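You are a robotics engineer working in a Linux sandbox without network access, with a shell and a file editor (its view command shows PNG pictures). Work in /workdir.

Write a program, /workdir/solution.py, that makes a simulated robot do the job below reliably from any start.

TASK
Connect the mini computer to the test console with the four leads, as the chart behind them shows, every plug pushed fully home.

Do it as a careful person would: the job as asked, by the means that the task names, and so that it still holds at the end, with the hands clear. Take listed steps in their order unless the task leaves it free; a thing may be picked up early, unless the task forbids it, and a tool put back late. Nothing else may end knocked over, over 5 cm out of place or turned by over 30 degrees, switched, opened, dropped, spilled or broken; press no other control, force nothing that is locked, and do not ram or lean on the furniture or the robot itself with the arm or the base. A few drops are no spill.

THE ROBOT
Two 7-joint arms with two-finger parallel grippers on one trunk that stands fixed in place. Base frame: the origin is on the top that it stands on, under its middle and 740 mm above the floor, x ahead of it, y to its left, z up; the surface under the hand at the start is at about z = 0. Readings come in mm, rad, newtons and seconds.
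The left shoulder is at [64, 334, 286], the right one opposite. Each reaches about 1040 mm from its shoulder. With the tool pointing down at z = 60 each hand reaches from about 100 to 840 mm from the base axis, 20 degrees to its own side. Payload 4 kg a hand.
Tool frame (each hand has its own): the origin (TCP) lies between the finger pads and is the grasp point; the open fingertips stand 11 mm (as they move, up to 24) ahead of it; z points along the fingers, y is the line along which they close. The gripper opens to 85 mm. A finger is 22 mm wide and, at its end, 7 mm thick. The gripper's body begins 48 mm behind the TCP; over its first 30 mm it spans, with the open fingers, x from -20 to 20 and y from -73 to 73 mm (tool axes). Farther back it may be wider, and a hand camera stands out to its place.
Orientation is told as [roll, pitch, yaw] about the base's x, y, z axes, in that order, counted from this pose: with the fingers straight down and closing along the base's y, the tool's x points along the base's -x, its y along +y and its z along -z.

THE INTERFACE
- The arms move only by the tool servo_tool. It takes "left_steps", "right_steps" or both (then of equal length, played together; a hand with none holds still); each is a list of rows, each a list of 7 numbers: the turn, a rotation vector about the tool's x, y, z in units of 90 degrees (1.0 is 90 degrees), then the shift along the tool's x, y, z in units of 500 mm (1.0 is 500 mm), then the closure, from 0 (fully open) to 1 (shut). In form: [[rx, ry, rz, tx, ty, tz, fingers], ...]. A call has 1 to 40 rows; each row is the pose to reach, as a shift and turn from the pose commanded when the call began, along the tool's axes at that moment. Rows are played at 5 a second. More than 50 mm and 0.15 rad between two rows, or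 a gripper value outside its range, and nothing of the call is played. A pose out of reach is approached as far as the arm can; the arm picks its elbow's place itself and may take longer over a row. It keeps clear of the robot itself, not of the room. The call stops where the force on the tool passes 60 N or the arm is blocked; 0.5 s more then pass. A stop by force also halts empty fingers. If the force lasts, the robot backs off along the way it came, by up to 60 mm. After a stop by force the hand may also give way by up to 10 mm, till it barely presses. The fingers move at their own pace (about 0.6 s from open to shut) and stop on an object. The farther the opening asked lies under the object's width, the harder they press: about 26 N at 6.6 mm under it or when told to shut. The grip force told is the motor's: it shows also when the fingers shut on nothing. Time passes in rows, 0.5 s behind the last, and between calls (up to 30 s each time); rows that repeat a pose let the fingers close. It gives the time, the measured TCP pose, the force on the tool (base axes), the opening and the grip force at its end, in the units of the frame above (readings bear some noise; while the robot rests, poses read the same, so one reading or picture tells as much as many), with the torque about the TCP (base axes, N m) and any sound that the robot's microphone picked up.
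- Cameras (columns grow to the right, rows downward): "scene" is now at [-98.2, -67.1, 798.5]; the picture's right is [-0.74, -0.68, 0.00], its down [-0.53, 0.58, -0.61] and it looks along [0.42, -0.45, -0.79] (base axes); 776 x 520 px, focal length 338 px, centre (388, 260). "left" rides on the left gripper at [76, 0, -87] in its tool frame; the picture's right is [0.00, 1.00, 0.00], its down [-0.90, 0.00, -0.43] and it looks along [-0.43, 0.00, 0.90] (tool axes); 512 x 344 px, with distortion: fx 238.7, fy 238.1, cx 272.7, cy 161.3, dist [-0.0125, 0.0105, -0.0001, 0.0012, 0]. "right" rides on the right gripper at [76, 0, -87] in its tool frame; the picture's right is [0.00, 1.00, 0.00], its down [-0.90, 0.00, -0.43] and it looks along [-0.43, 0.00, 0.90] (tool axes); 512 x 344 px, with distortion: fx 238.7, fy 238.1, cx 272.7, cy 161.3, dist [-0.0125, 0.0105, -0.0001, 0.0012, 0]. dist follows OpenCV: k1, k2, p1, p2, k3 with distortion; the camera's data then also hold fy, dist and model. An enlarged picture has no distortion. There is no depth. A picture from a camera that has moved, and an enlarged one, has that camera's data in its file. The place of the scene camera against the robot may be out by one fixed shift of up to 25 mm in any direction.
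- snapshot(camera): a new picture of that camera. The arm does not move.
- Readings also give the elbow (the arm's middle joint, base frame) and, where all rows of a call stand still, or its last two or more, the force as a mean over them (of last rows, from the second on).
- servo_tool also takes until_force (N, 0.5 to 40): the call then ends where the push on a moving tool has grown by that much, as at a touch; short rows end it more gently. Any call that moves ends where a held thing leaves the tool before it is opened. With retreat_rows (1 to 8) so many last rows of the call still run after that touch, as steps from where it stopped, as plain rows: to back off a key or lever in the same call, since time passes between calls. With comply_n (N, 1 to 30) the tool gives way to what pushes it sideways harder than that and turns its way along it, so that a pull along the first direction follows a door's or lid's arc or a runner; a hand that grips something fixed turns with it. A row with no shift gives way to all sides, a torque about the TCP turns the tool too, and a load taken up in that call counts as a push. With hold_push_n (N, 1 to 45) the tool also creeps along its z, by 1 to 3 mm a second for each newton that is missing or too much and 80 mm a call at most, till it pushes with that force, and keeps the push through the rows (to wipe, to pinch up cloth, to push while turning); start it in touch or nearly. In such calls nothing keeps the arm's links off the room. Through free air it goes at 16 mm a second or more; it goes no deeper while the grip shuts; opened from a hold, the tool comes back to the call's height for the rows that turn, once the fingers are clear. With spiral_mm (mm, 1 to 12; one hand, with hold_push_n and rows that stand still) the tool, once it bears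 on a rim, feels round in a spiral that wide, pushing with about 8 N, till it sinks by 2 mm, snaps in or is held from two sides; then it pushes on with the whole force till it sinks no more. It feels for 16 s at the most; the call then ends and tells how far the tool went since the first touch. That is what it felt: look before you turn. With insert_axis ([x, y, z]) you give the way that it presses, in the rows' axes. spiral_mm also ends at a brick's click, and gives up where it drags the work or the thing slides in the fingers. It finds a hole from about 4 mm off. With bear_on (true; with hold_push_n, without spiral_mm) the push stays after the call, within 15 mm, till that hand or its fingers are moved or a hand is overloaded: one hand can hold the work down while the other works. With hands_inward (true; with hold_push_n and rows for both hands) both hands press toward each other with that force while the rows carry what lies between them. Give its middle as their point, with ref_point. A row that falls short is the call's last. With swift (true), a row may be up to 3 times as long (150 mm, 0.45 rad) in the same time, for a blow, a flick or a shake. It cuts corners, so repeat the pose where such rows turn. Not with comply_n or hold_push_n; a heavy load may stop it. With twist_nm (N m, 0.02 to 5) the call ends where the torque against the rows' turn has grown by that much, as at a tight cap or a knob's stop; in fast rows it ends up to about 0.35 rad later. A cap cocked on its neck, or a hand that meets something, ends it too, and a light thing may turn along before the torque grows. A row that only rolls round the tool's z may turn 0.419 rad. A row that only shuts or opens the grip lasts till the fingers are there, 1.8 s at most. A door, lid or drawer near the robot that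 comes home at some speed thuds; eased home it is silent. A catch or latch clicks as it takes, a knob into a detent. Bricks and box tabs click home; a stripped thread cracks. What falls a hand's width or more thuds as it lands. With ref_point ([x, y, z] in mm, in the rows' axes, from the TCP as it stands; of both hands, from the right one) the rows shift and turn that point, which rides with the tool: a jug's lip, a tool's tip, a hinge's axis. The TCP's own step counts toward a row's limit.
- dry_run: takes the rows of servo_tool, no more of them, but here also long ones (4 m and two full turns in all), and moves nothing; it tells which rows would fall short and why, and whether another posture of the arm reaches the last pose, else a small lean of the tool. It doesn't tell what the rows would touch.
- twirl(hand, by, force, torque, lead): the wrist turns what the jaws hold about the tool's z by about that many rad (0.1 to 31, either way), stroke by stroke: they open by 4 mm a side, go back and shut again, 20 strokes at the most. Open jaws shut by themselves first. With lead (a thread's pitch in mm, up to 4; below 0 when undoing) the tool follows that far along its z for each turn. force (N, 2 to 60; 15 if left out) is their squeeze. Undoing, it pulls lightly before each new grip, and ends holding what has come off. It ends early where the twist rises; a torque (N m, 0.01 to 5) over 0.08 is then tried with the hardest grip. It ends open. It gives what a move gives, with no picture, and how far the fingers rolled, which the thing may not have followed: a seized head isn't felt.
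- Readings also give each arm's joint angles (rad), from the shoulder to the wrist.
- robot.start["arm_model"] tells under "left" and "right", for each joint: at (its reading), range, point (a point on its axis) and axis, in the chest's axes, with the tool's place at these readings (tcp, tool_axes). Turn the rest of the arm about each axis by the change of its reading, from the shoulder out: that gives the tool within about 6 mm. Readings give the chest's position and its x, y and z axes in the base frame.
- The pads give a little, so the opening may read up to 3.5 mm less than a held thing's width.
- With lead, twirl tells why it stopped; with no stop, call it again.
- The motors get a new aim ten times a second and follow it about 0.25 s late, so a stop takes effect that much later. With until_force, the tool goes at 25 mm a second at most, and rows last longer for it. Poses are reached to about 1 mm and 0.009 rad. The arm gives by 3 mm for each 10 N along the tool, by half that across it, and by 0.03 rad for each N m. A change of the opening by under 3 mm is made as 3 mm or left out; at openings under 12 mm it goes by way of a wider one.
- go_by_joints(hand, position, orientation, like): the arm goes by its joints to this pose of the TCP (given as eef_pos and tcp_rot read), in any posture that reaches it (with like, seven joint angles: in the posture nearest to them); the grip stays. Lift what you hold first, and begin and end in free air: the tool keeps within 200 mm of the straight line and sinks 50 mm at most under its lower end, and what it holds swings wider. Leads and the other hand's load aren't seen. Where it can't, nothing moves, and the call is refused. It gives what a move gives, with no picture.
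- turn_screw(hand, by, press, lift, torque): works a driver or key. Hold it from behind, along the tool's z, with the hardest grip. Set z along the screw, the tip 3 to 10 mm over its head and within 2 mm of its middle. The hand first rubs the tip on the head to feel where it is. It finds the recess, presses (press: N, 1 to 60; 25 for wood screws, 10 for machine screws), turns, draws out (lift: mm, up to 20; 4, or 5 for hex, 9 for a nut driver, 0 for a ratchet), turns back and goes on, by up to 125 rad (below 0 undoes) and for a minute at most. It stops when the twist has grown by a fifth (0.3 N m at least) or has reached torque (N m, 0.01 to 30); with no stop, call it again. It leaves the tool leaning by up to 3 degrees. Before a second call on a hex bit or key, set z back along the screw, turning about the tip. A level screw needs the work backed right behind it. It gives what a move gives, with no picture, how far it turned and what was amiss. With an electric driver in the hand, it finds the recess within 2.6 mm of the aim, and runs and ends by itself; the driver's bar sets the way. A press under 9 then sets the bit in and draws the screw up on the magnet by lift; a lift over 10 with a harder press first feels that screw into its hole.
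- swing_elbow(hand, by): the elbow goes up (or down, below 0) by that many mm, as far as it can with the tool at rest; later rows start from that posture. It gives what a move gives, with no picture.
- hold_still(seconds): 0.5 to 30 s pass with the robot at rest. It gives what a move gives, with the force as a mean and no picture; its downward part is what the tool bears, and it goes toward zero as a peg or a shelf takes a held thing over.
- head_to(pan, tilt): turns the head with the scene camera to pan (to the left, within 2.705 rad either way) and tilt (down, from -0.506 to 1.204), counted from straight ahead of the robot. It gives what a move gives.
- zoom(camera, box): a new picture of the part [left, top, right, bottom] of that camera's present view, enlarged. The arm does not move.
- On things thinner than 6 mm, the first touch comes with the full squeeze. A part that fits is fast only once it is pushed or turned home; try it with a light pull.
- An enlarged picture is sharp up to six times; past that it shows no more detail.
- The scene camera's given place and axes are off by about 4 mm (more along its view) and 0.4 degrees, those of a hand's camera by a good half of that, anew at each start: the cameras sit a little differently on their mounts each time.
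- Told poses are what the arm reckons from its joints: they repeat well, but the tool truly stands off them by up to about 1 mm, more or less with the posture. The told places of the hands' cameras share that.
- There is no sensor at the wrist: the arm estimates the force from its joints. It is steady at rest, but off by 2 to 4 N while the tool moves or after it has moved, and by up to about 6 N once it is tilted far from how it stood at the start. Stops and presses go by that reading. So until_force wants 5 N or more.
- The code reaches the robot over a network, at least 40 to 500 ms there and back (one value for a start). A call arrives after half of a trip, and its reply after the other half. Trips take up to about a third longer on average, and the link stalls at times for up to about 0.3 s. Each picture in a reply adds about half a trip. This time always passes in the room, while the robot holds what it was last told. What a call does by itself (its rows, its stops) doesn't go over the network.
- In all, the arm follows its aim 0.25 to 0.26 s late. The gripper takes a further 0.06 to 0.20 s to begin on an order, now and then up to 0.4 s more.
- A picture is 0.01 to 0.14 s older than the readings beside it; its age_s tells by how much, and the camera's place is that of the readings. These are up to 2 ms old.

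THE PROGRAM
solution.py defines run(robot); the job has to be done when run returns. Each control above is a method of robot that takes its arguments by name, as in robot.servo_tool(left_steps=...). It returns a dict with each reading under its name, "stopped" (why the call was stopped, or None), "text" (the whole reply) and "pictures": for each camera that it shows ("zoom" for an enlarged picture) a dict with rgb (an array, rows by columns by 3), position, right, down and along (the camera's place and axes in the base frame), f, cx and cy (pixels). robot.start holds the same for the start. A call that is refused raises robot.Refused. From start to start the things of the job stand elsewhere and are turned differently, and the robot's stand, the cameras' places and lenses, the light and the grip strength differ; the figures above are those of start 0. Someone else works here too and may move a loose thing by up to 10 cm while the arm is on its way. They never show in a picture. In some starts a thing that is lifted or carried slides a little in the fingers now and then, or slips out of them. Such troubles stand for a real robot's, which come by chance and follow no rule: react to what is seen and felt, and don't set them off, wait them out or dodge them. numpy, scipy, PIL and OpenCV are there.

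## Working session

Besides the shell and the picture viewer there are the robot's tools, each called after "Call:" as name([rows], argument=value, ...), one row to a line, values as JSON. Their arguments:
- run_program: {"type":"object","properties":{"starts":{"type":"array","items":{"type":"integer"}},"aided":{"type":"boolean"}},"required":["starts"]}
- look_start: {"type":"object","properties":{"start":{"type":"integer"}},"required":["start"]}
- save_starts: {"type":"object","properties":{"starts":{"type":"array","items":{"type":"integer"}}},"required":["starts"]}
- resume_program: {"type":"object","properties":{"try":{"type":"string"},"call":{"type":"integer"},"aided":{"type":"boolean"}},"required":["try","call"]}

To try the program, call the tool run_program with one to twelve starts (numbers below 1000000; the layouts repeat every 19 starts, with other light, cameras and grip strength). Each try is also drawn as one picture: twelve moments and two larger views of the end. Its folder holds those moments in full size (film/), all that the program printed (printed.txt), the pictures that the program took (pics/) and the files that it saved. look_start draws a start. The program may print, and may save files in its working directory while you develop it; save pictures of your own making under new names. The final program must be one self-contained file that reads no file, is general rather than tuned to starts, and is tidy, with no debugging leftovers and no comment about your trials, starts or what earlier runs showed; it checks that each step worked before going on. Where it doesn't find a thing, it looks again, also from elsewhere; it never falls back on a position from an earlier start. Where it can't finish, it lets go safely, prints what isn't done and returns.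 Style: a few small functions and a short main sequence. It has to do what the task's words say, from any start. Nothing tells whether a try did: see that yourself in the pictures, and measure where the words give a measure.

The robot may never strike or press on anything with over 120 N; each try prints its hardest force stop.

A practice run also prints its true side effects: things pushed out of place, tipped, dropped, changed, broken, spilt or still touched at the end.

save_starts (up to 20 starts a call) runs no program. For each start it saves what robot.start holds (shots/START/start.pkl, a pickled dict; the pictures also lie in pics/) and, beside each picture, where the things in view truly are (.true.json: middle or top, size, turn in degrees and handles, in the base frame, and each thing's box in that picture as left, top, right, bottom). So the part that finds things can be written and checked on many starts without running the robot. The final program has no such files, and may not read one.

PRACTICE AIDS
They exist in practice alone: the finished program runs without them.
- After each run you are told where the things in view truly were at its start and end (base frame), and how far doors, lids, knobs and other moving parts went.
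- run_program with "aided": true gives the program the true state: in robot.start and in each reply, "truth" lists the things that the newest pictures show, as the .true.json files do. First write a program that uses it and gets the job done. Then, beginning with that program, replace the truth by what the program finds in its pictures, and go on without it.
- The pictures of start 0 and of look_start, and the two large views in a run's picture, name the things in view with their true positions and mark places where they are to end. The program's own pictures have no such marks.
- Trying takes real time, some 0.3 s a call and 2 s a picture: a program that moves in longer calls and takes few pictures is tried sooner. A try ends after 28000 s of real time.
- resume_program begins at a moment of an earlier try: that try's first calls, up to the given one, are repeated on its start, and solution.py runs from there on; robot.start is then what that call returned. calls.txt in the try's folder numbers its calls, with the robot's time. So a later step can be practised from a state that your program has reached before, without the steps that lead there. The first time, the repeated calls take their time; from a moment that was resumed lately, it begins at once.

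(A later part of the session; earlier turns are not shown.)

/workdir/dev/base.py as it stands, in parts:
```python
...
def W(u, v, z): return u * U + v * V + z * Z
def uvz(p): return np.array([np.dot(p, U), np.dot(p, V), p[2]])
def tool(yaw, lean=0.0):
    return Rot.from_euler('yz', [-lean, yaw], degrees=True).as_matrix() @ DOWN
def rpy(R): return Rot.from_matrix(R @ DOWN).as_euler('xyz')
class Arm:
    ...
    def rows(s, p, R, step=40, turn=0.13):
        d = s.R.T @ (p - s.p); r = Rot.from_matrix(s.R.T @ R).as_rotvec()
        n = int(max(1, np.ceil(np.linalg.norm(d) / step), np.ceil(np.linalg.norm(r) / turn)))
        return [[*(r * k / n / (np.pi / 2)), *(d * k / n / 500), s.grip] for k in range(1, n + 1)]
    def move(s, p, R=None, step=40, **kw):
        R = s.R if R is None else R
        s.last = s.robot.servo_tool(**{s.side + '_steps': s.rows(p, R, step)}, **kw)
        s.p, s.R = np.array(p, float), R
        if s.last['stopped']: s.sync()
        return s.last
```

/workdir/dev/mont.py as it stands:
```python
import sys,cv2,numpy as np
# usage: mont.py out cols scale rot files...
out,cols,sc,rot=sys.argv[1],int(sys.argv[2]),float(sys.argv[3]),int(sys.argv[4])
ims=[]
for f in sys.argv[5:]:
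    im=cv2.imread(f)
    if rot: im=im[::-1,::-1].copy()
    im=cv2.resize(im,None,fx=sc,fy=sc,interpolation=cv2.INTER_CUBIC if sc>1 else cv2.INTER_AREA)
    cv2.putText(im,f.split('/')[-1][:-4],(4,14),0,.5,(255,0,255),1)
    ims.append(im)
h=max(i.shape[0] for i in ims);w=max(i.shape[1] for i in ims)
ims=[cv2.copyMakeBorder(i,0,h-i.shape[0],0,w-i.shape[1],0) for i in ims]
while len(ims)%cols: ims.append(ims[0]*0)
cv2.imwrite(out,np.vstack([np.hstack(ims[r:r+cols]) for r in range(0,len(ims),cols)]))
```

View /workdir/pics/a.png

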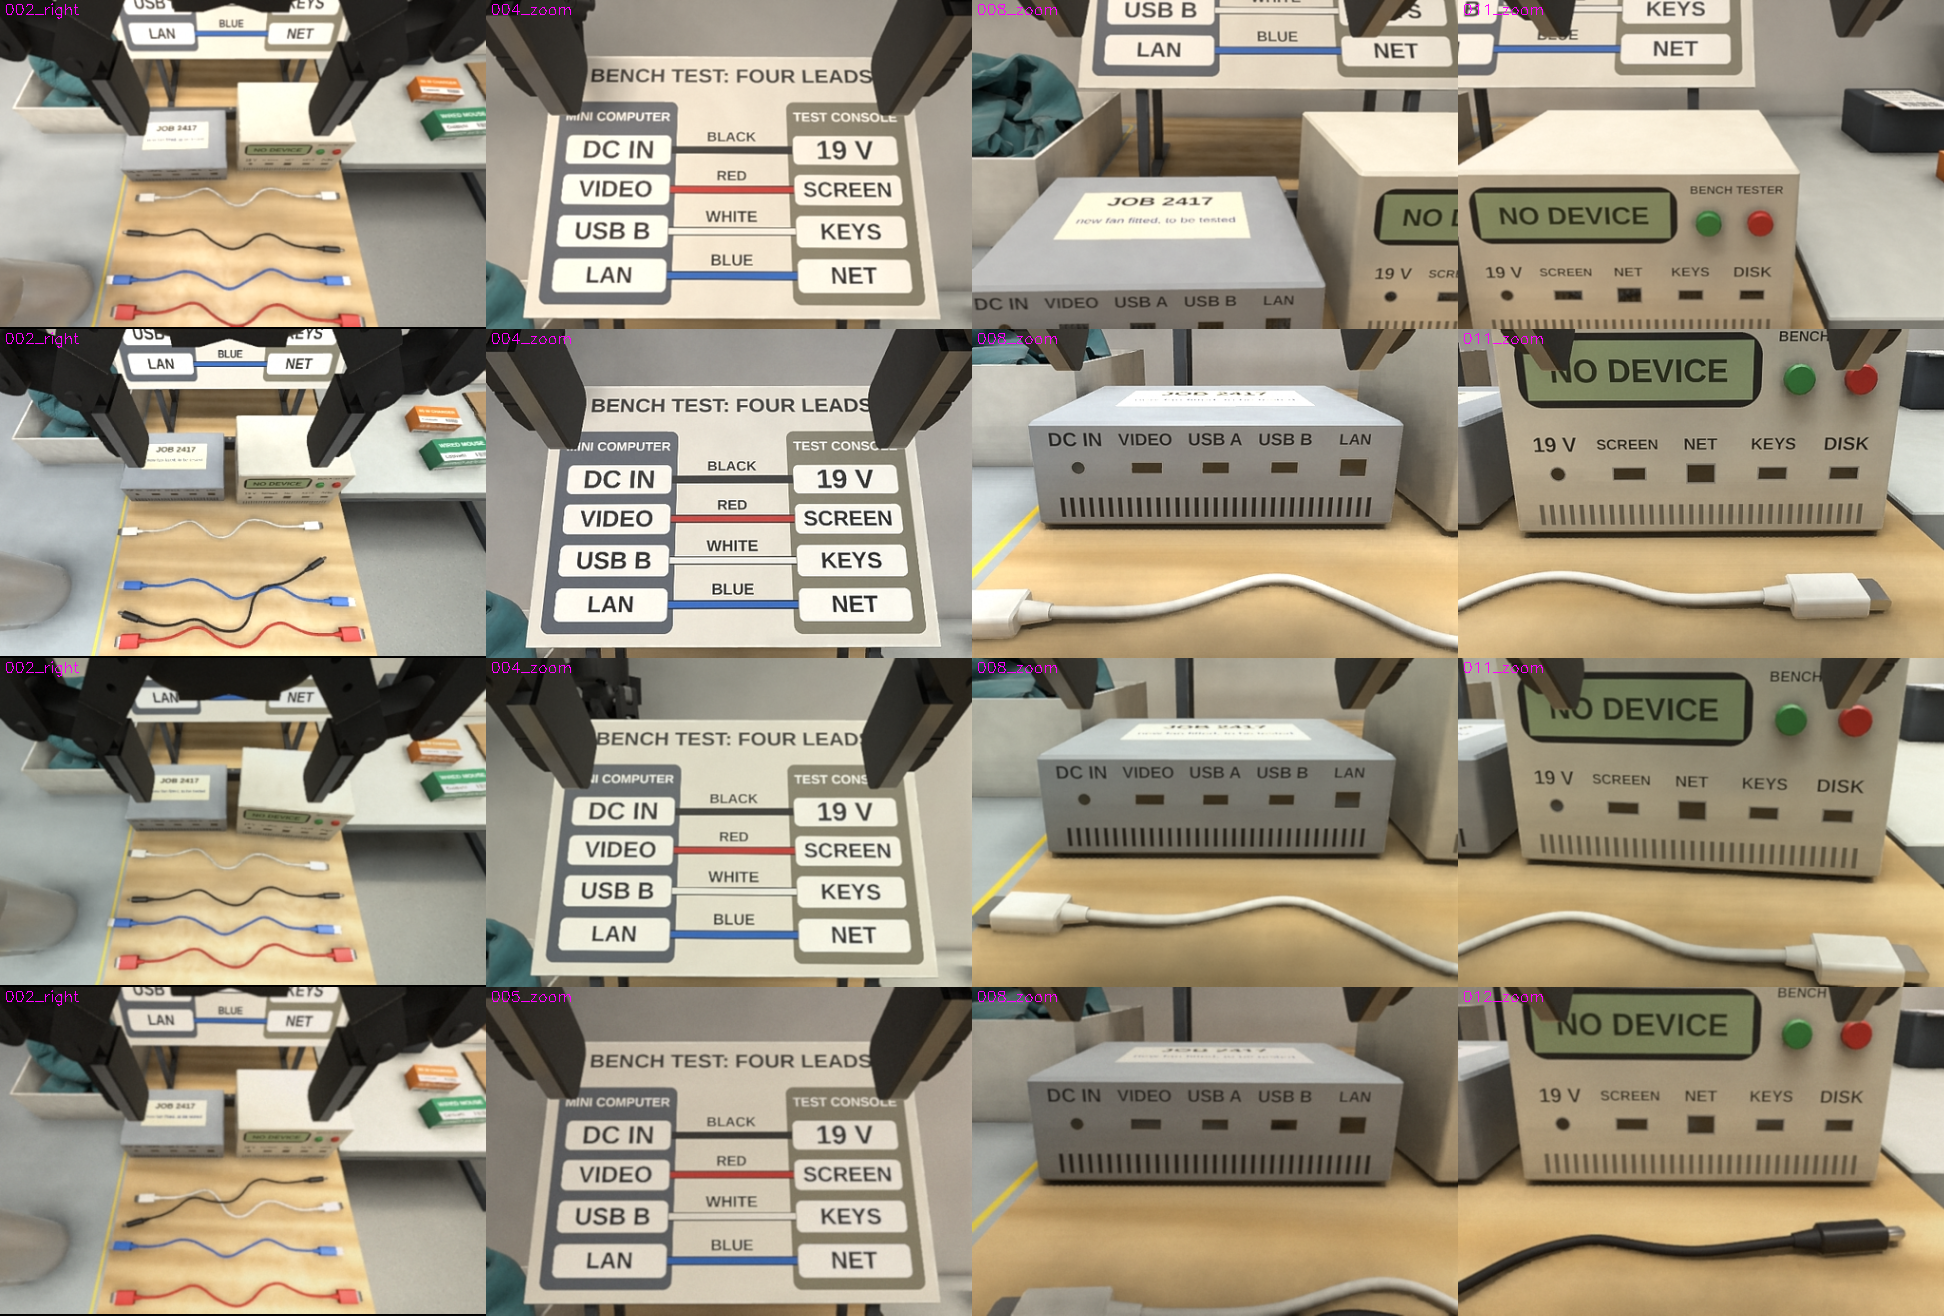

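```bash
cd /workdir; cat > dev/kin.py <<'EOF'
import sys; sys.path.insert(0,'/workdir/dev')
from base import *
S=pickle.load(open('/workdir/shots/0/start.pkl','rb'))
def fk(q,side='right',S=S):
    m=S['arm_model'][side]; R=np.eye(3); t=np.zeros(3); pts=[];axs=[]
    for i in range(7):
        p=R@np.array(m['point'][i])+t; a=R@np.array(m['axis'][i]); a/=np.linalg.norm(a)
        pts.append(p+S['chest position']); axs.append(a)
        Q=Rot.from_rotvec(a*(q[i]-m['at'][i])).as_matrix()
        R=Q@R; t=Q@(t-p)+p
    return R@np.array(m['tcp'])+t+S['chest position'], R@np.array(m['tool_axes']).T, np.array(pts), np.array(axs)
if __name__=='__main__':
    p,R,pts,ax=fk([-0.646, 0.689, 0.471, 2.457, -1.354, 0.998, 0.019]); print(p,rpy(R)); print(pts)
    for q4 in (2.53,2.45,2.3,0.035,0.4):
        p,R,pts,ax=fk([0,0.5,0,q4,0,1,0]); print(q4,np.linalg.norm(pts[5]-pts[1]),np.linalg.norm(pts[5]-[60,-330,285.9]), np.linalg.norm(p-pts[5]))
EOF
python3 dev/kin.py
cat > dev/e3.py <<'EOF'
def zoom_at(robot, pic, p, k):
    d = p - pic['position']; x = pic['cx'] + pic['f'] * d @ pic['right'] / (d @ pic['along']); y = pic['cy'] + pic['f'] * d @ pic['down'] / (d @ pic['along'])
    w, h = 256 / k, 172 / k
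    x = np.clip(x, w, 512 - w); y = np.clip(y, h, 344 - h)
    return robot.zoom(camera='right', box=[float(x - w), float(y - h), float(x + w), float(y + h)])
def run(robot):
    a = Arm(robot)
    T = robot.start['truth']
    pc = uvz([448, -314, 0]); face = pc[1] - 65
    a.move(W(pc[0] + 100, pc[1] - 190, 330), tool(45, 0))
    for du in (0, 212):
        r = a.move(W(pc[0] + du, face - 20, 100), tool(45, 50)); print(r['right_eef_pos'], a.p)
        pic = robot.snapshot(camera='right')['pictures']['right']
        for k in (-55, 0, 55):
            zoom_at(robot, pic, W(pc[0] + du + k, face, 33), 3.5)
        a.move(a.p + W(0, -60, 0))
    for t in T:
        if 'plug' in t['name'] and uvz(t['centre'])[0] > 650:
            c = np.array(t['centre'])
            for yaw, lean, off in ((45, 0, W(0, 35, 35)), (135, 35, W(-5, 0, 50))):
                r = a.move(c + off + W(0, -20 * (t['name'][0] == 'w'), 15), tool(yaw, lean)); print(t['name'], r['right_eef_pos'], a.p, r['stopped'])
                pic = robot.snapshot(camera='right')['pictures']['right']
                zoom_at(robot, pic, c, 4.5)
                a.move(a.p + W(0, -40, 80))
    try:
        r = robot.dry_run(right_steps=a.rows(W(380, -100, 20), tool(135, 0))); print(r)
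    except Exception as e: print(e)
EOF
cat dev/base.py dev/e3.py > solution.py
```

```text
[ 349.24123874 -413.44728305   70.04500541] [ 0.00221609 -0.70150053  0.7854393 ]
[[  60.1        -329.8         157.6       ]
 [  56.88045673 -334.08538693  285.9       ]
 [ 159.84220371 -419.74694343  448.34481031]
 [ 271.79568888 -497.05846735  608.92334383]
 [ 231.46127071 -534.41075588  407.79939883]
 [ 208.477241   -555.130267    306.48086037]
 [ 284.64256607 -478.5570905   178.58151753]]
2.53 243.53362628059105 243.5558558487702 309.5003788266264
2.45 268.584607709814 268.61493801219797 309.50037882662633
2.3 315.65011649261606 315.6917520493641 309.5003788266263
0.035 735.0734259878379 735.0994456860077 309.5003788266264
0.4 720.8292289372454 720.8688898006866 309.50037882662633
```

Call:
run_program(starts=[1], aided=true)

```text
start 1: the program ran to its end; ended at 52 s after 46 calls; force stops 0; side effects: none; picture: runs/005_start1/film.png
truly, at the start (base frame, mm): black power lead middle [378.0, -514.0, 3.0]; black plug middle [250.0, -392.0, 6.0], turned 45.0 degrees; black plug middle [500.0, -642.0, 6.0], turned -135.0 degrees; red video lead middle [313.0, -596.0, 3.0]; red plug middle [434.0, -725.0, 6.0], turned -136.0 degrees; white usb lead middle [428.0, -468.0, 3.0]; white plug middle [314.0, -333.0, 5.0], turned 39.0 degrees; white plug middle [536.0, -608.0, 5.0], turned -141.0 degrees; blue network lead middle [352.0, -541.0, 3.0]; blue plug middle [225.0, -416.0, 6.0], turned 44.0 degrees; blue plug middle [474.0, -671.0, 6.0], turned -136.0 degrees; teal staff t-shirt middle [421.0, -51.0, 56.0], its own corners (two of the hem, then the upper outer ends) [[339.0, -96.0, 6.0], [386.0, -75.0, 5.0], [394.0, -162.0, 19.0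], [407.0, -134.0, 5.0]], the middle of its top edge [445.0, -23.0, 100.0], 10% lying open; white washing tub middle [421.0, -50.0, 40.0], turned -45.0 degrees; mini computer middle [448.0, -314.0, 30.0], turned -45.0 degrees; test console middle [598.0, -464.0, 56.0], turned -45.0 degrees
truly, at the end (base frame, mm): black power lead middle [378.0, -514.0, 3.0]; black plug middle [250.0, -392.0, 6.0], turned 45.0 degrees; black plug middle [500.0, -642.0, 6.0], turned -135.0 degrees; red video lead middle [313.0, -596.0, 3.0]; red plug middle [187.0, -473.0, 6.0], turned 44.0 degrees; red plug middle [434.0, -725.0, 6.0], turned -136.0 degrees; white usb lead middle [428.0, -468.0, 3.0]; white plug middle [314.0, -333.0, 5.0], turned 39.0 degrees; white plug middle [536.0, -608.0, 5.0], turned -141.0 degrees; blue network lead middle [352.0, -541.0, 3.0]; blue plug middle [225.0, -416.0, 6.0], turned 44.0 degrees; blue plug middle [474.0, -671.0, 6.0], turned -136.0 degrees; test console middle [598.0, -464.0, 56.0], turned -45.0 degrees; teal staff t-shirt middle [421.0, -51.0, 56.0], its own corners (two of the hem, then the upper outer ends) [[339.0, -96.0, 6.0], [386.0, -75.0, 5.0], [394.0, -162.0, 19.0], [407.0, -134.0, 5.0]], the middle of its top edge [445.0, -23.0, 100.0], 10% lying open; white washing tub middle [421.0, -50.0, 40.0], turned -45.0 degrees; mini computer middle [448.0, -314.0, 30.0], turned -45.0 degrees
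: [[269.0, -411.0, 6.0], [482.0, -623.0, 6.0], [482.0, -623.0, 6.0], [269.0, -411.0, 6.0]], 'top_z': 6.0}, {'name': 'black plug', 'centre': [250.0, -392.0, 6.0], 'size': [11.0, 11.0, 38.0], 'yaw': 45.0, 'tilt': 90, 'foot_top_z': [0.0, 11.0]}, {'name': 'black plug', 'centre': [500.0, -642.0, 6.0], 'size': [11.0, 11.0, 38.0], 'yaw': -135.0, 'tilt': 90, 'foot_top_z': [0.0, 11.0]}, {'name': 'red video lead', 'centre': [313.0, -596.0, 3.0], 'corners': [[206.0, -492.0, 6.0], [415.0, -706.0, 6.0], [415.0, -706.0, 6.0], [206.0, -492.0, 6.0]], 'top_z': 6.0}, {'name': 'red plug', 'centre': [187.0, -473.0, 6.0], 'size': [20.0, 11.0, 37.0], 'yaw': 44.0, 'tilt': 90, 'foot_top_z': [0.0, 11.0]}, {'name': 'red plug', 'centre': [434.0, -725.0, 6.0], 'size': [20.0, 11.0, 37.0], 'yaw': -136.0, 'tilt': 90, 'foot_top_z': [0.0, 11.0]}, {'name': 'white usb lead', 'centre': [428.0, -468.0, 3.0], 'corners': [[520.0, -587.0, 5.0], [520.0, -587.0, 5.0], [331.0, -354.0, 5.0], [331.0, -354.0, 5.0]], 'top_z': 5.0}, {'name': 'white plug', 'centre': [314.0, -333.0, 5.0], 'size': [16.0, 9.0, 37.0], 'yaw': 39.0, 'tilt': 90, 'foot_top_z': [0.0, 9.0]}, {'name': 'white plug', 'centre': [536.0, -608.0, 5.0], 'size': [16.0, 9.0, 37.0], 'yaw': -141.0, 'tilt': 90, 'foot_top_z': [0.0, 9.0]}, {'name': 'blue network lead', 'centre': [352.0, -541.0, 3.0], 'corners': [[245.0, -436.0, 6.0], [454.0, -651.0, 6.0], [454.0, -651.0, 6.0], [245.0, -436.0, 6.0]], 'top_z': 6.0}, {'name': 'blue plug', 'centre': [225.0, -416.0, 6.0], 'size': [14.0, 12.0, 41.0], 'yaw': 44.0, 'tilt': 90, 'foot_top_z': [0.0, 12.0]}, {'name': 'blue plug', 'centre': [474.0, -671.0, 6.0], 'size': [14.0, 12.0, 41.0], 'yaw': -136.0, 'tilt': 90, 'foot_top_z': [0.0, 12.0]}, {'name': 'test console', 'centre': [598.0, -464.0, 56.0], 'size': [188.0, 130.0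, 112.0], 'yaw': -45.0, 'tilt': 0, 'foot_top_z': [0.0, 112.0]}, {'name': 'teal staff t-shirt', 'centre': [421.0, -51.0, 56.0], 'corners': [[288.0, -47.0, 36.0], [417.0, -184.0, 7.0], [515.0, -23.0, 6.0], [398.0, 55.0, 65.0]], 'top_z': 155.0, 'own_corners': [[339.0, -96.0, 6.0], [386.0, -75.0, 5.0], [394.0, -162.0, 19.0], [407.0, -134.0, 5.0]], 'lies_open': 0.1, 'neck': [445.0, -23.0, 100.0]}, {'name': 'white washing tub', 'centre': [421.0, -50.0, 40.0], 'size': [204.0, 274.0, 80.0], 'yaw': -45.0, 'tilt': 0, 'foot_top_z': [0.0, 80.0]}, {'name': 'mini computer', 'centre': [448.0, -314.0, 30.0], 'size': [188.0, 130.0, 60.0], 'yaw': -45.0, 'tilt': 0, 'foot_top_z': [0.0, 60.0]}], 'pictures': {}}
```

```bash
cd /workdir; cut -c1-600 runs/005_start1/printed.txt; Z=($(ls runs/005_start1/pics/*zoom.png)); python3 dev/mont.py pics/a.png 3 1 1 ${Z[@]:0:6};  python3 dev/mont.py pics/b.png 4 0.9 1 ${Z[@]:6:8}
```

```text
[387.6, -373.6, 99.9] [ 387.8959236 -374.1040764  100.       ]
[538.2, -524.5, 100.0] [ 537.80256121 -524.01071401  100.        ]
black plug [524.4, -617.7, 56.6] [ 524.74873734 -617.25126266   56.        ] None
black plug [496.8, -638.6, 71.5] [ 496.46446609 -638.46446609   71.        ] None
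red plug [460.3, -699.7, 52.7] [ 458.74873734 -700.25126266   56.        ] None
red plug [432.0, -720.5, 67.6] [ 430.46446609 -721.46446609   71.        ] None
white plug [556.3, -590.5, 30.8] [ 546.60660172 -597.39339828   55.        ] None
white plug [528.0, -610.6, 44.9] [ 518.32233047 -618.60660172   70.        ] None
blue plug [508.3, -638.7, 31.5] [ 498.74873734 -646.25126266   56.        ] None
blue plug [479.7, -659.8, 46.7] [ 470.46446609 -667.46446609   71.        ] None
{'stopped': None, 'text': 'right hand would fall short: row 10, 11, 12 (row 10: joint 4 at its end (1 is at the shoulder); short by 16.0 mm and 0.017 rad; no clear posture reaches the last pose from here; it does with the tool turned by [-0.367, 0.367, -0.017] rad about the base axes)', 'right hand would fall short': 'row 10, 11, 12 (row 10: joint 4 at its end (1 is at the shoulder); short by 16.0 mm and 0.017 rad; no clear posture reaches the last pose from here; it does with the tool turned by [-0.367, 0.367, -0.017] rad about the base axes)', 'truth': [{'name': 'black power lead', 'centre':
```

View /workdir/pics/a.png

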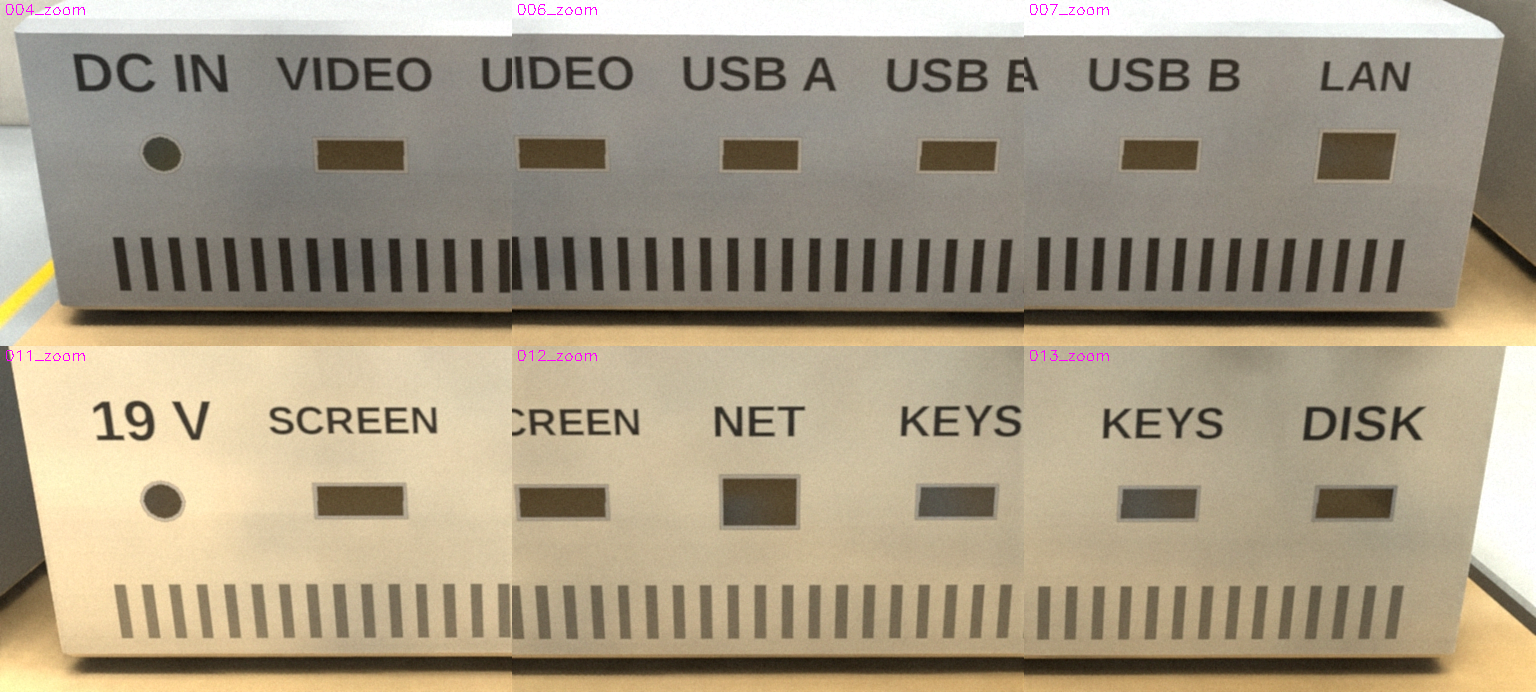

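View /workdir/pics/b.png

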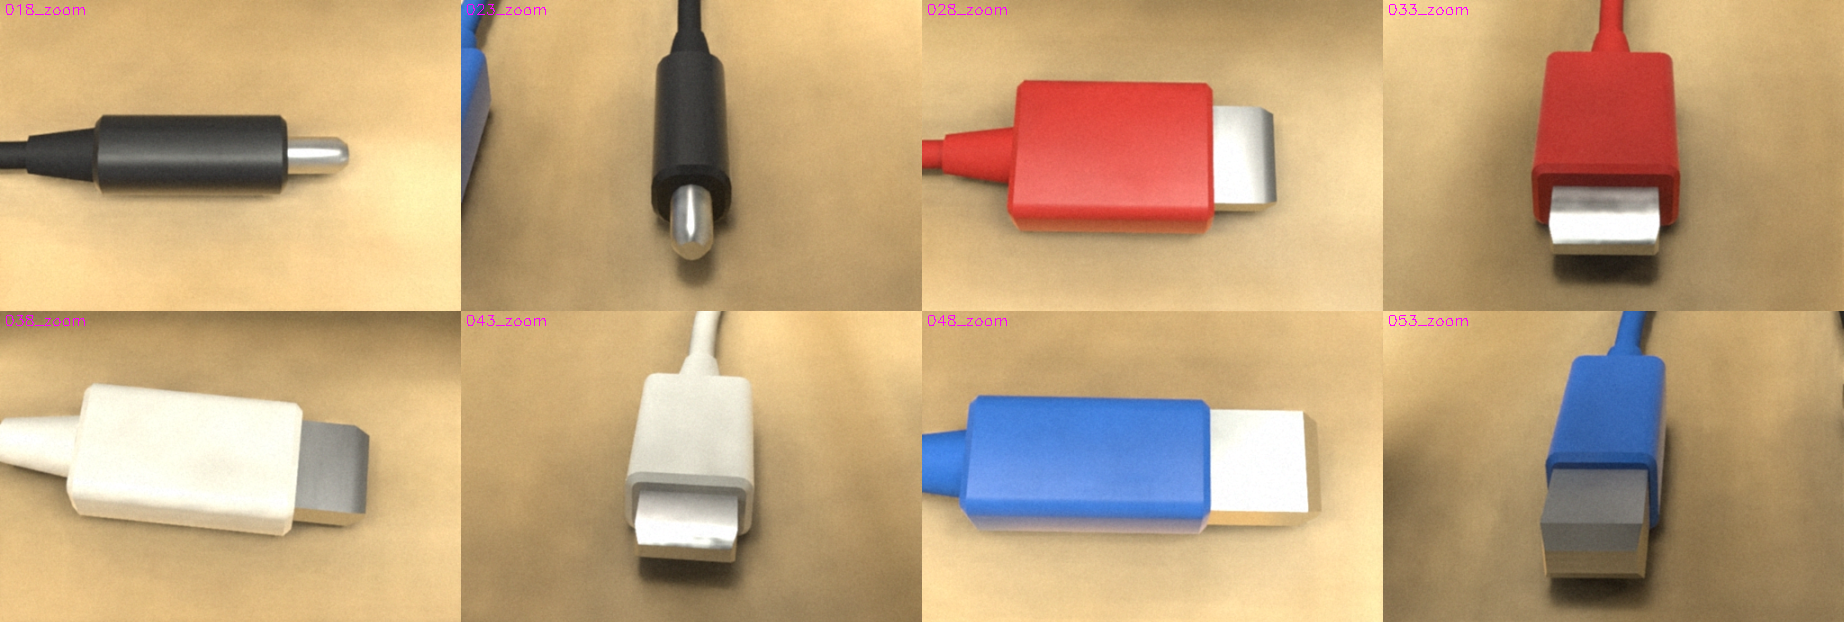

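```bash
cd /workdir; cat > dev/vis.py <<'EOF'
import sys; sys.path.insert(0,'/workdir/dev')
from base import *
import json,glob
def load(f):
    j=json.load(open(f[:-4]+'.json')); p={k:(np.array(v) if isinstance(v,list) else v) for k,v in j.items()}
    p['rgb']=cv2.imread(f)[:,:,::-1].copy(); return p
def project(pic,P):
    d=np.asarray(P,float)-pic['position']; z=d@pic['along']; x=d@pic['right']/z; y=d@pic['down']/z
    if 'dist' in pic:
        k1,k2,p1,p2,k3=pic['dist']; r=x*x+y*y; g=1+k1*r+k2*r*r
        x,y=x*g+2*p1*x*y+p2*(r+2*x*x), y*g+p1*(r+2*y*y)+2*p2*x*y
    return np.stack([pic['cx']+pic['f']*x,pic['cy']+pic.get('fy',pic['f'])*y],-1)
def rect(pic,o,ex,ey,xs,ys):
    X,Y=np.meshgrid(xs,ys); uv=project(pic,o+X[...,None]*ex+Y[...,None]*ey).astype(np.float32)-0.5
    return cv2.remap(pic['rgb'],uv[...,0],uv[...,1],cv2.INTER_CUBIC)
EOF
cat > dev/t1.py <<'EOF'
from vis import *
Zs=sorted(glob.glob('/workdir/runs/005_start1/pics/*zoom.png'))
out=[]
for b,c in enumerate(([448.3,-313.9,0],[598.2,-463.9,0])):
    acc=0;n=0
    for f in Zs[3*b:3*b+3]:
        im=rect(load(f),np.array(c)-65*V,U,Z,np.arange(-100,100,.125),np.arange(64,-4,-.125)).astype(float)
        m=(im.sum(2,keepdims=True)>0); acc=acc+im; n=n+m
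    im=(acc/np.maximum(n,1)).astype(np.uint8); out.append(im)
    g=im.mean(2)
    bg=cv2.medianBlur(g.astype(np.uint8),151)
    bg=cv2.morphologyEx(g,cv2.MORPH_CLOSE,np.ones((1,161)))
    nl,lab,st,ce=cv2.connectedComponentsWithStats((g<bg*(0.72,0.82)[b]).astype(np.uint8))
    for s,c_ in zip(st[1:],ce[1:]):
        if s[4]>400: print(b,'x %.2f z %.2f w %.2f h %.2f'%(c_[0]/8-100,64-c_[1]/8,s[2]/8,s[3]/8))
cv2.imwrite('/workdir/pics/a.png',np.vstack(out)[:,:,::-1])
out=[]
for k,(c,h,yaw) in enumerate((([500,-642,0],5.5,-45),([434,-725,0],5.5,-46),([536,-608,0],4.5,-51),([474,-671,0],6,-46))):
    e=np.array([np.cos(np.radians(yaw)),np.sin(np.radians(yaw)),0]); n=np.cross(Z,e)
    row=[]
    for f in Zs[6+2*k:8+2*k]:
        im=rect(load(f),np.array(c)+h*Z,e,n,np.arange(-35,30,.1),np.arange(15,-15,-.1))
        for x in range(0,650,50): im[:8 if x!=350 else 20,x]=255; im[-8:,x]=255
        for y in range(0,300,50): im[y,:8]=255; im[y,-8:]=255
        row.append(im)
    out.append(np.hstack(row))
cv2.imwrite('/workdir/pics/b.png',np.vstack(out)[:,:,::-1])
EOF
cd dev; python3 t1.py | awk '{ if ($5>22 && $5<40) print; else if ($5<22) v=v" "$3"/"$5"/"$7"/"$9 } END {print v}'
```

```text
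0 x 95.79 z 39.72 w 9.88 h 50.38
0 x 68.59 z 36.11 w 13.12 h 9.12
0 x -71.70 z 36.43 w 6.75 h 6.75
0 x -36.54 z 36.38 w 15.38 h 5.75
0 x -1.36 z 36.30 w 13.38 h 5.75
0 x 33.69 z 36.24 w 13.38 h 5.62
1 x -97.02 z 36.24 w 6.25 h 57.62
1 x -1.19 z 36.59 w 14.50 h 10.88
1 x -71.48 z 36.40 w 8.00 h 7.88
1 x -36.35 z 36.57 w 16.50 h 6.88
1 x 33.98 z 36.41 w 14.25 h 6.88
1 x 68.75 z 36.14 w 14.62 h 7.12
 -46.54/14.39/2.25/12.88 8.65/14.46/2.25/11.62 -81.63/14.49/2.25/11.12 -76.62/14.50/2.25/11.25 -71.62/14.47/2.12/11.25 -66.68/14.42/2.00/11.25 -61.60/14.35/2.12/11.25 -56.58/14.46/2.25/11.25 -51.55/14.40/2.25/11.25 -41.56/14.45/2.38/11.25 -36.50/14.40/2.12/11.25 -31.47/14.35/2.25/11.12 -26.56/14.37/2.00/11.12 -21.46/14.35/2.25/11.12 -16.45/14.32/2.12/11.12 -11.45/14.35/2.25/11.12 -6.38/14.41/2.12/11.12 -1.38/14.39/2.25/11.12 3.62/14.38/2.12/11.12 13.56/14.31/2.38/11.25 18.60/14.31/2.25/11.25 23.62/14.27/2.12/11.25 28.60/14.33/2.12/11.12 33.62/14.26/2.12/11.12 38.60/14.32/2.12/11.12 43.61/14.25/2.25/11.12 48.57/14.19/2.38/12.50 53.54/14.23/2.25/11.25 58.59/14.19/2.25/11.25 63.51/14.15/2.25/11.25 68.55/14.14/2.25/11.12 73.54/14.11/2.12/11.12 78.51/14.12/2.25/11.12 67.02/3.52/7.75/2.00 -46.37/13.89/7.25/37.12 8.87/14.77/2.50/19.25 95.65/19.27/8.88/10.25 -81.45/14.46/2.25/11.25 -76.42/14.36/2.25/11.25 -71.44/14.36/2.25/11.12 -66.48/14.34/2.12/11.12 -61.40/14.42/2.25/11.12 -56.42/14.35/2.25/11.12 -51.38/14.40/2.12/11.12 -41.37/14.39/2.38/11.25 -36.31/14.41/2.25/11.25 -31.31/14.38/2.25/11.25 -26.40/14.44/2.12/11.12 -21.30/14.35/2.25/11.12 -16.33/14.40/2.25/11.12 -11.33/14.46/2.25/11.12 -6.24/14.43/2.25/11.25 -1.22/14.42/2.38/11.25 3.76/14.39/2.25/11.25 13.71/14.42/2.38/11.12 18.75/14.37/2.38/11.12 23.76/14.39/2.38/11.12 28.75/14.35/2.12/11.25 33.74/14.34/2.25/11.25 38.75/14.29/2.12/11.25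 43.70/14.34/2.38/11.25 48.70/14.29/2.38/12.38 53.67/14.32/2.25/11.25 58.70/14.29/2.25/11.25 63.68/14.33/2.25/11.25 68.68/14.29/2.38/11.25 73.63/14.26/2.38/11.38 78.62/14.26/2.38/11.12 -8.17/1.78/21.88/11.25
```

View /workdir/pics/a.png

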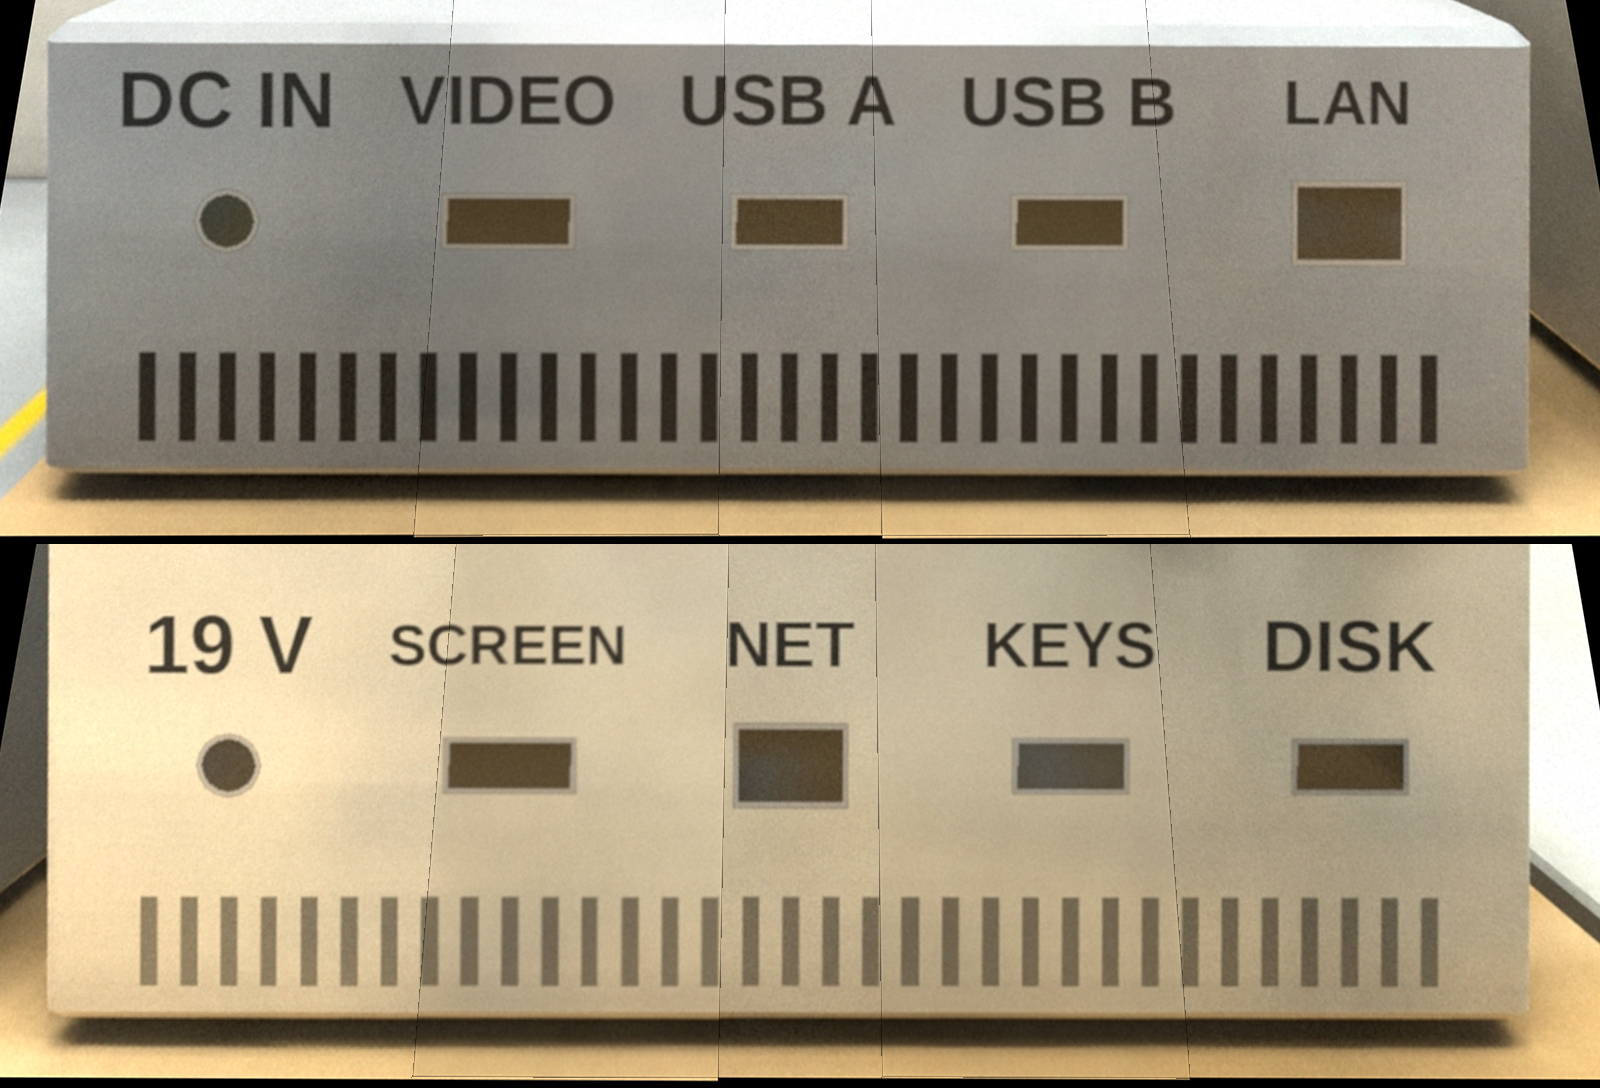

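View /workdir/pics/b.png

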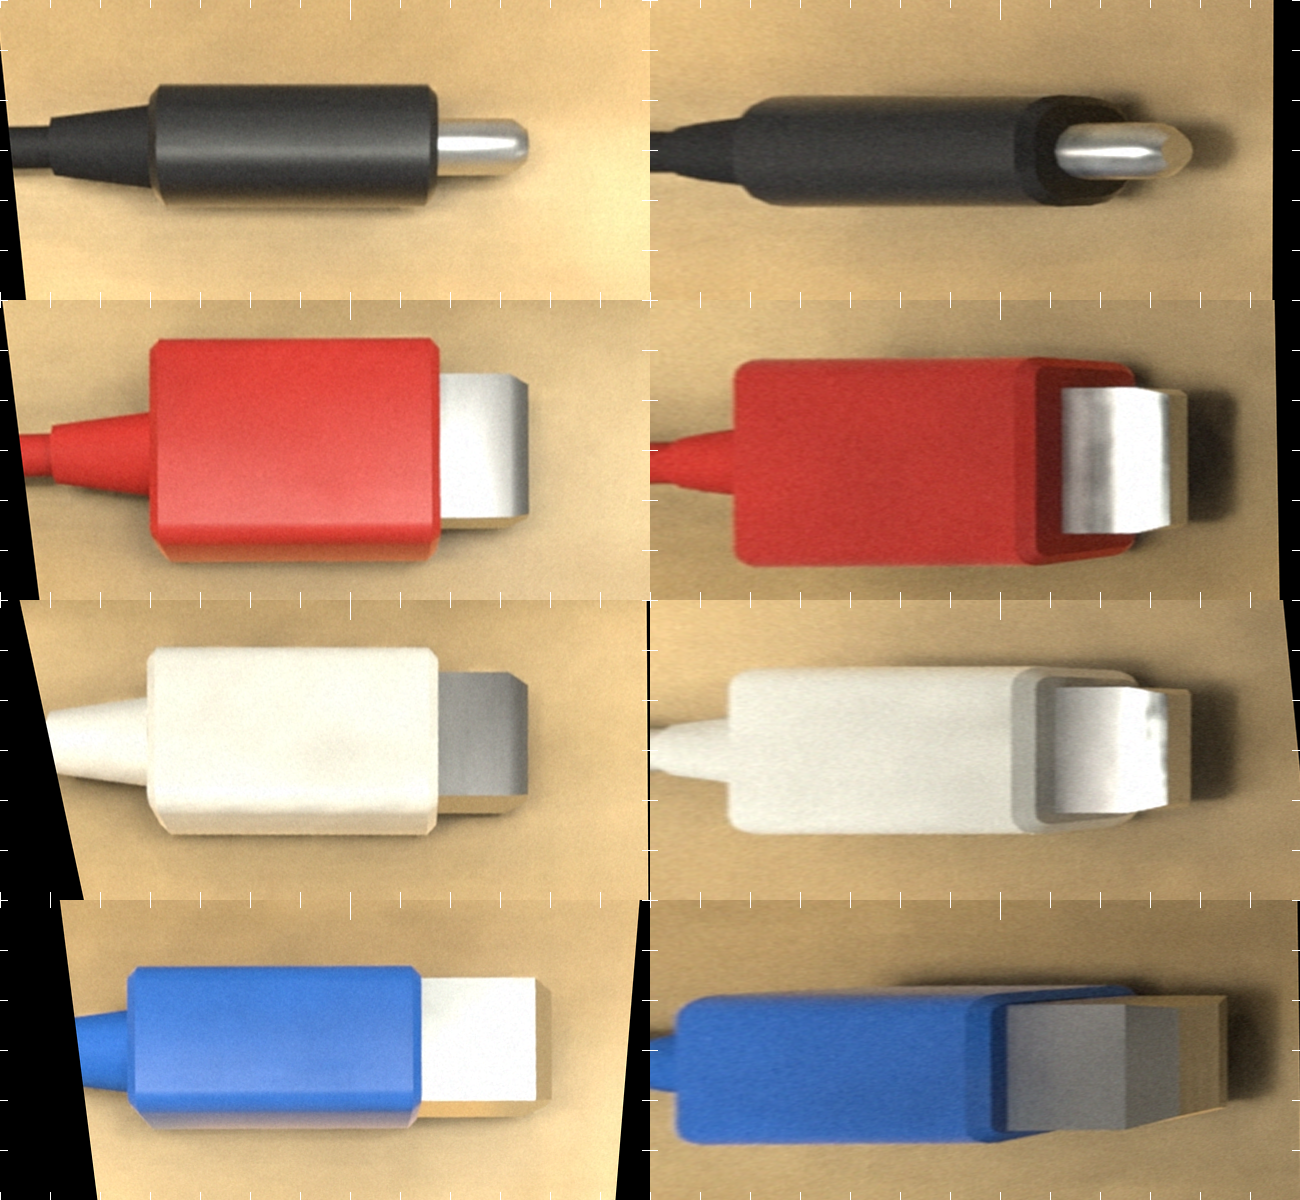

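```bash
cd /workdir; cat > dev/base.py <<'EOF'
import numpy as np, cv2, pickle
from scipy.spatial.transform import Rotation as Rot
np.set_printoptions(precision=2, suppress=True, linewidth=160)
DOWN = np.diag([-1.0, 1.0, -1.0])
U = np.array([1, -1, 0]) / np.sqrt(2); V = np.array([1, 1, 0]) / np.sqrt(2); Z = np.array([0, 0, 1.0])
def W(u, v, z): return u * U + v * V + z * Z
def uvz(p): return np.array([np.dot(p, U), np.dot(p, V), p[2]])
def tool(yaw, lean=0.0):
    return Rot.from_euler('yz', [-lean, yaw], degrees=True).as_matrix() @ DOWN
def rpy(R): return Rot.from_matrix(R @ DOWN).as_euler('xyz')
class Arm:
    def __init__(s, robot, side='right'):
        s.robot, s.side = robot, side
        s.last = robot.start; s.grip = 1 - min(85, s.last[side + '_opening']) / 85; s.sync()
    def pose(s):
        return np.array(s.last[s.side + '_eef_pos'], float), Rot.from_euler('xyz', s.last[s.side + '_tcp_rot']).as_matrix() @ DOWN
    def sync(s): s.p, s.R = s.pose()
    def rows(s, p, R, step=40, turn=0.13):
        d = s.R.T @ (p - s.p); r = Rot.from_matrix(s.R.T @ R).as_rotvec()
        n = int(max(1, np.ceil(np.linalg.norm(d) / step), np.ceil(np.linalg.norm(r) / turn)))
        return [[*(r * k / n / (np.pi / 2)), *(d * k / n / 500), s.grip] for k in range(1, n + 1)]
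    def log(s, tag):
        r = s.last; p, R = s.pose()
        print(tag, 't', r['time_s'], 'p', uvz(p), 'err', uvz(p - s.p), np.degrees(uvz(Rot.from_matrix(R @ s.R.T).as_rotvec())), 'F', uvz(r[s.side + '_force']), 'op', r[s.side + '_opening'], r[s.side + '_gripper_force'], 'q', np.array(r[s.side + '_joint angles']), r['stopped'] or '',
              {k: v for k, v in r.items() if not k.startswith(('left_', 'right_', 'chest', 'head', 'right joints')) and k not in ('text', 'truth', 'pictures', 'stopped', 'time_s')} or '')
    def move(s, p, R=None, step=40, tag='move', **kw):
        R = s.R if R is None else R
        s.last = s.robot.servo_tool(**{s.side + '_steps': s.rows(p, R, step)}, **kw)
        s.p, s.R = np.array(p, float), R
        s.log(tag)
        q, Q = s.pose()
        if s.last['stopped'] or np.linalg.norm(q - s.p) > 8 or any('short' in k for k in s.last): s.sync()
        return s.last
    def jaws(s, w):
        s.grip = 1 - w / 85
        s.last = s.robot.servo_tool(**{s.side + '_steps': [[0] * 6 + [s.grip]] * 3}); s.log('jaws')
def zoom_at(robot, pic, p, k):
    d = p - pic['position']; x = pic['cx'] + pic['f'] * d @ pic['right'] / (d @ pic['along']); y = pic['cy'] + pic['f'] * d @ pic['down'] / (d @ pic['along'])
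    w, h = 256 / k, 172 / k
    x = np.clip(x, w, 512 - w); y = np.clip(y, h, 344 - h)
    return robot.zoom(camera='right', box=[float(x - w), float(y - h), float(x + w), float(y + h)])
EOF
cat > dev/e4.py <<'EOF'
SIZE = {'white': (16, 9, 9), 'black': (11, 11, 10), 'red': (20, 11, 9), 'blue': (14, 12, 13)}
def look(robot, a, p):
    r = robot.snapshot(camera='right'); zoom_at(robot, r['pictures']['right'], p, 3.5)
    return r['truth']
def run(robot):
    a = Arm(robot)
    face = uvz([448.3, -313.9, 0]) - [0, 65, 0]
    for col, far, su, lean in (('white', 0, 35, 0), ('white', 1, 212 + 35, 15)):
        w, h, nose = SIZE[col]
        a.move(W(face[0] + 100, face[1] - 160, 300), tool(45, 0))
        T = [t for t in robot.snapshot(camera='right')['truth'] if t['name'] == col + ' plug']
        print(T)
        t = [t for t in T if t['centre'][2] < 15][0 if not far else -1]
        yaw = t['yaw'] + 90
        n = np.array([np.cos(np.radians(yaw)), np.sin(np.radians(yaw)), 0])
        tip = np.array(t['centre']) + n * (28 + nose) / 2; tip[2] = h / 2
        R = tool(yaw, lean); th = np.radians(lean)
        pad = tip - n * (nose + 17); pad[2] = 1 + 11 * abs(np.sin(th))
        p = pad - 24 * R[:, 2]
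        a.grip = 1 - (w + 14) / 85
        a.move(p + Z * 100, R)
        a.move(p + Z * 25, R); look(robot, a, pad)
        a.move(p, R, 5, until_force=8); look(robot, a, pad)
        a.jaws(0); look(robot, a, pad)
        q, Q = a.pose(); held = Q.T @ (tip - q); print('held', held)
        a.move(p + Z * 50, R, 15)
        R = tool(45, lean); s = W(face[0] + su, face[1], 36)
        a.move(s - R @ held - 20 * V + 20 * Z, R, 20)
        a.move(s - R @ held - 6 * V, R, 10); print([t for t in look(robot, a, s - 20 * V) if t['name'] == col + ' plug'])
        for k in range(9):
            a.move(a.p + 2.5 * V, R, 2, tag='push')
            if abs(uvz(a.last['right_force'])[1]) > 28: break
        print([t for t in look(robot, a, s - 20 * V) if t['name'] in (col + ' plug', 'mini computer', 'test console')])
        a.jaws(w + 9)
        a.move(a.p + Z * 30 - V * 12, R, 10); print([t for t in look(robot, a, s - 20 * V) if t['name'] == col + ' plug'])
        a.grip = 0
        a.move(a.p + Z * 100 - V * 50, R)
    a.move(W(face[0] + 100, face[1] - 160, 300), tool(45, 0)); robot.snapshot(camera='right')
EOF
cat dev/base.py dev/e4.py > solution.py
```

```text
(no output)
```

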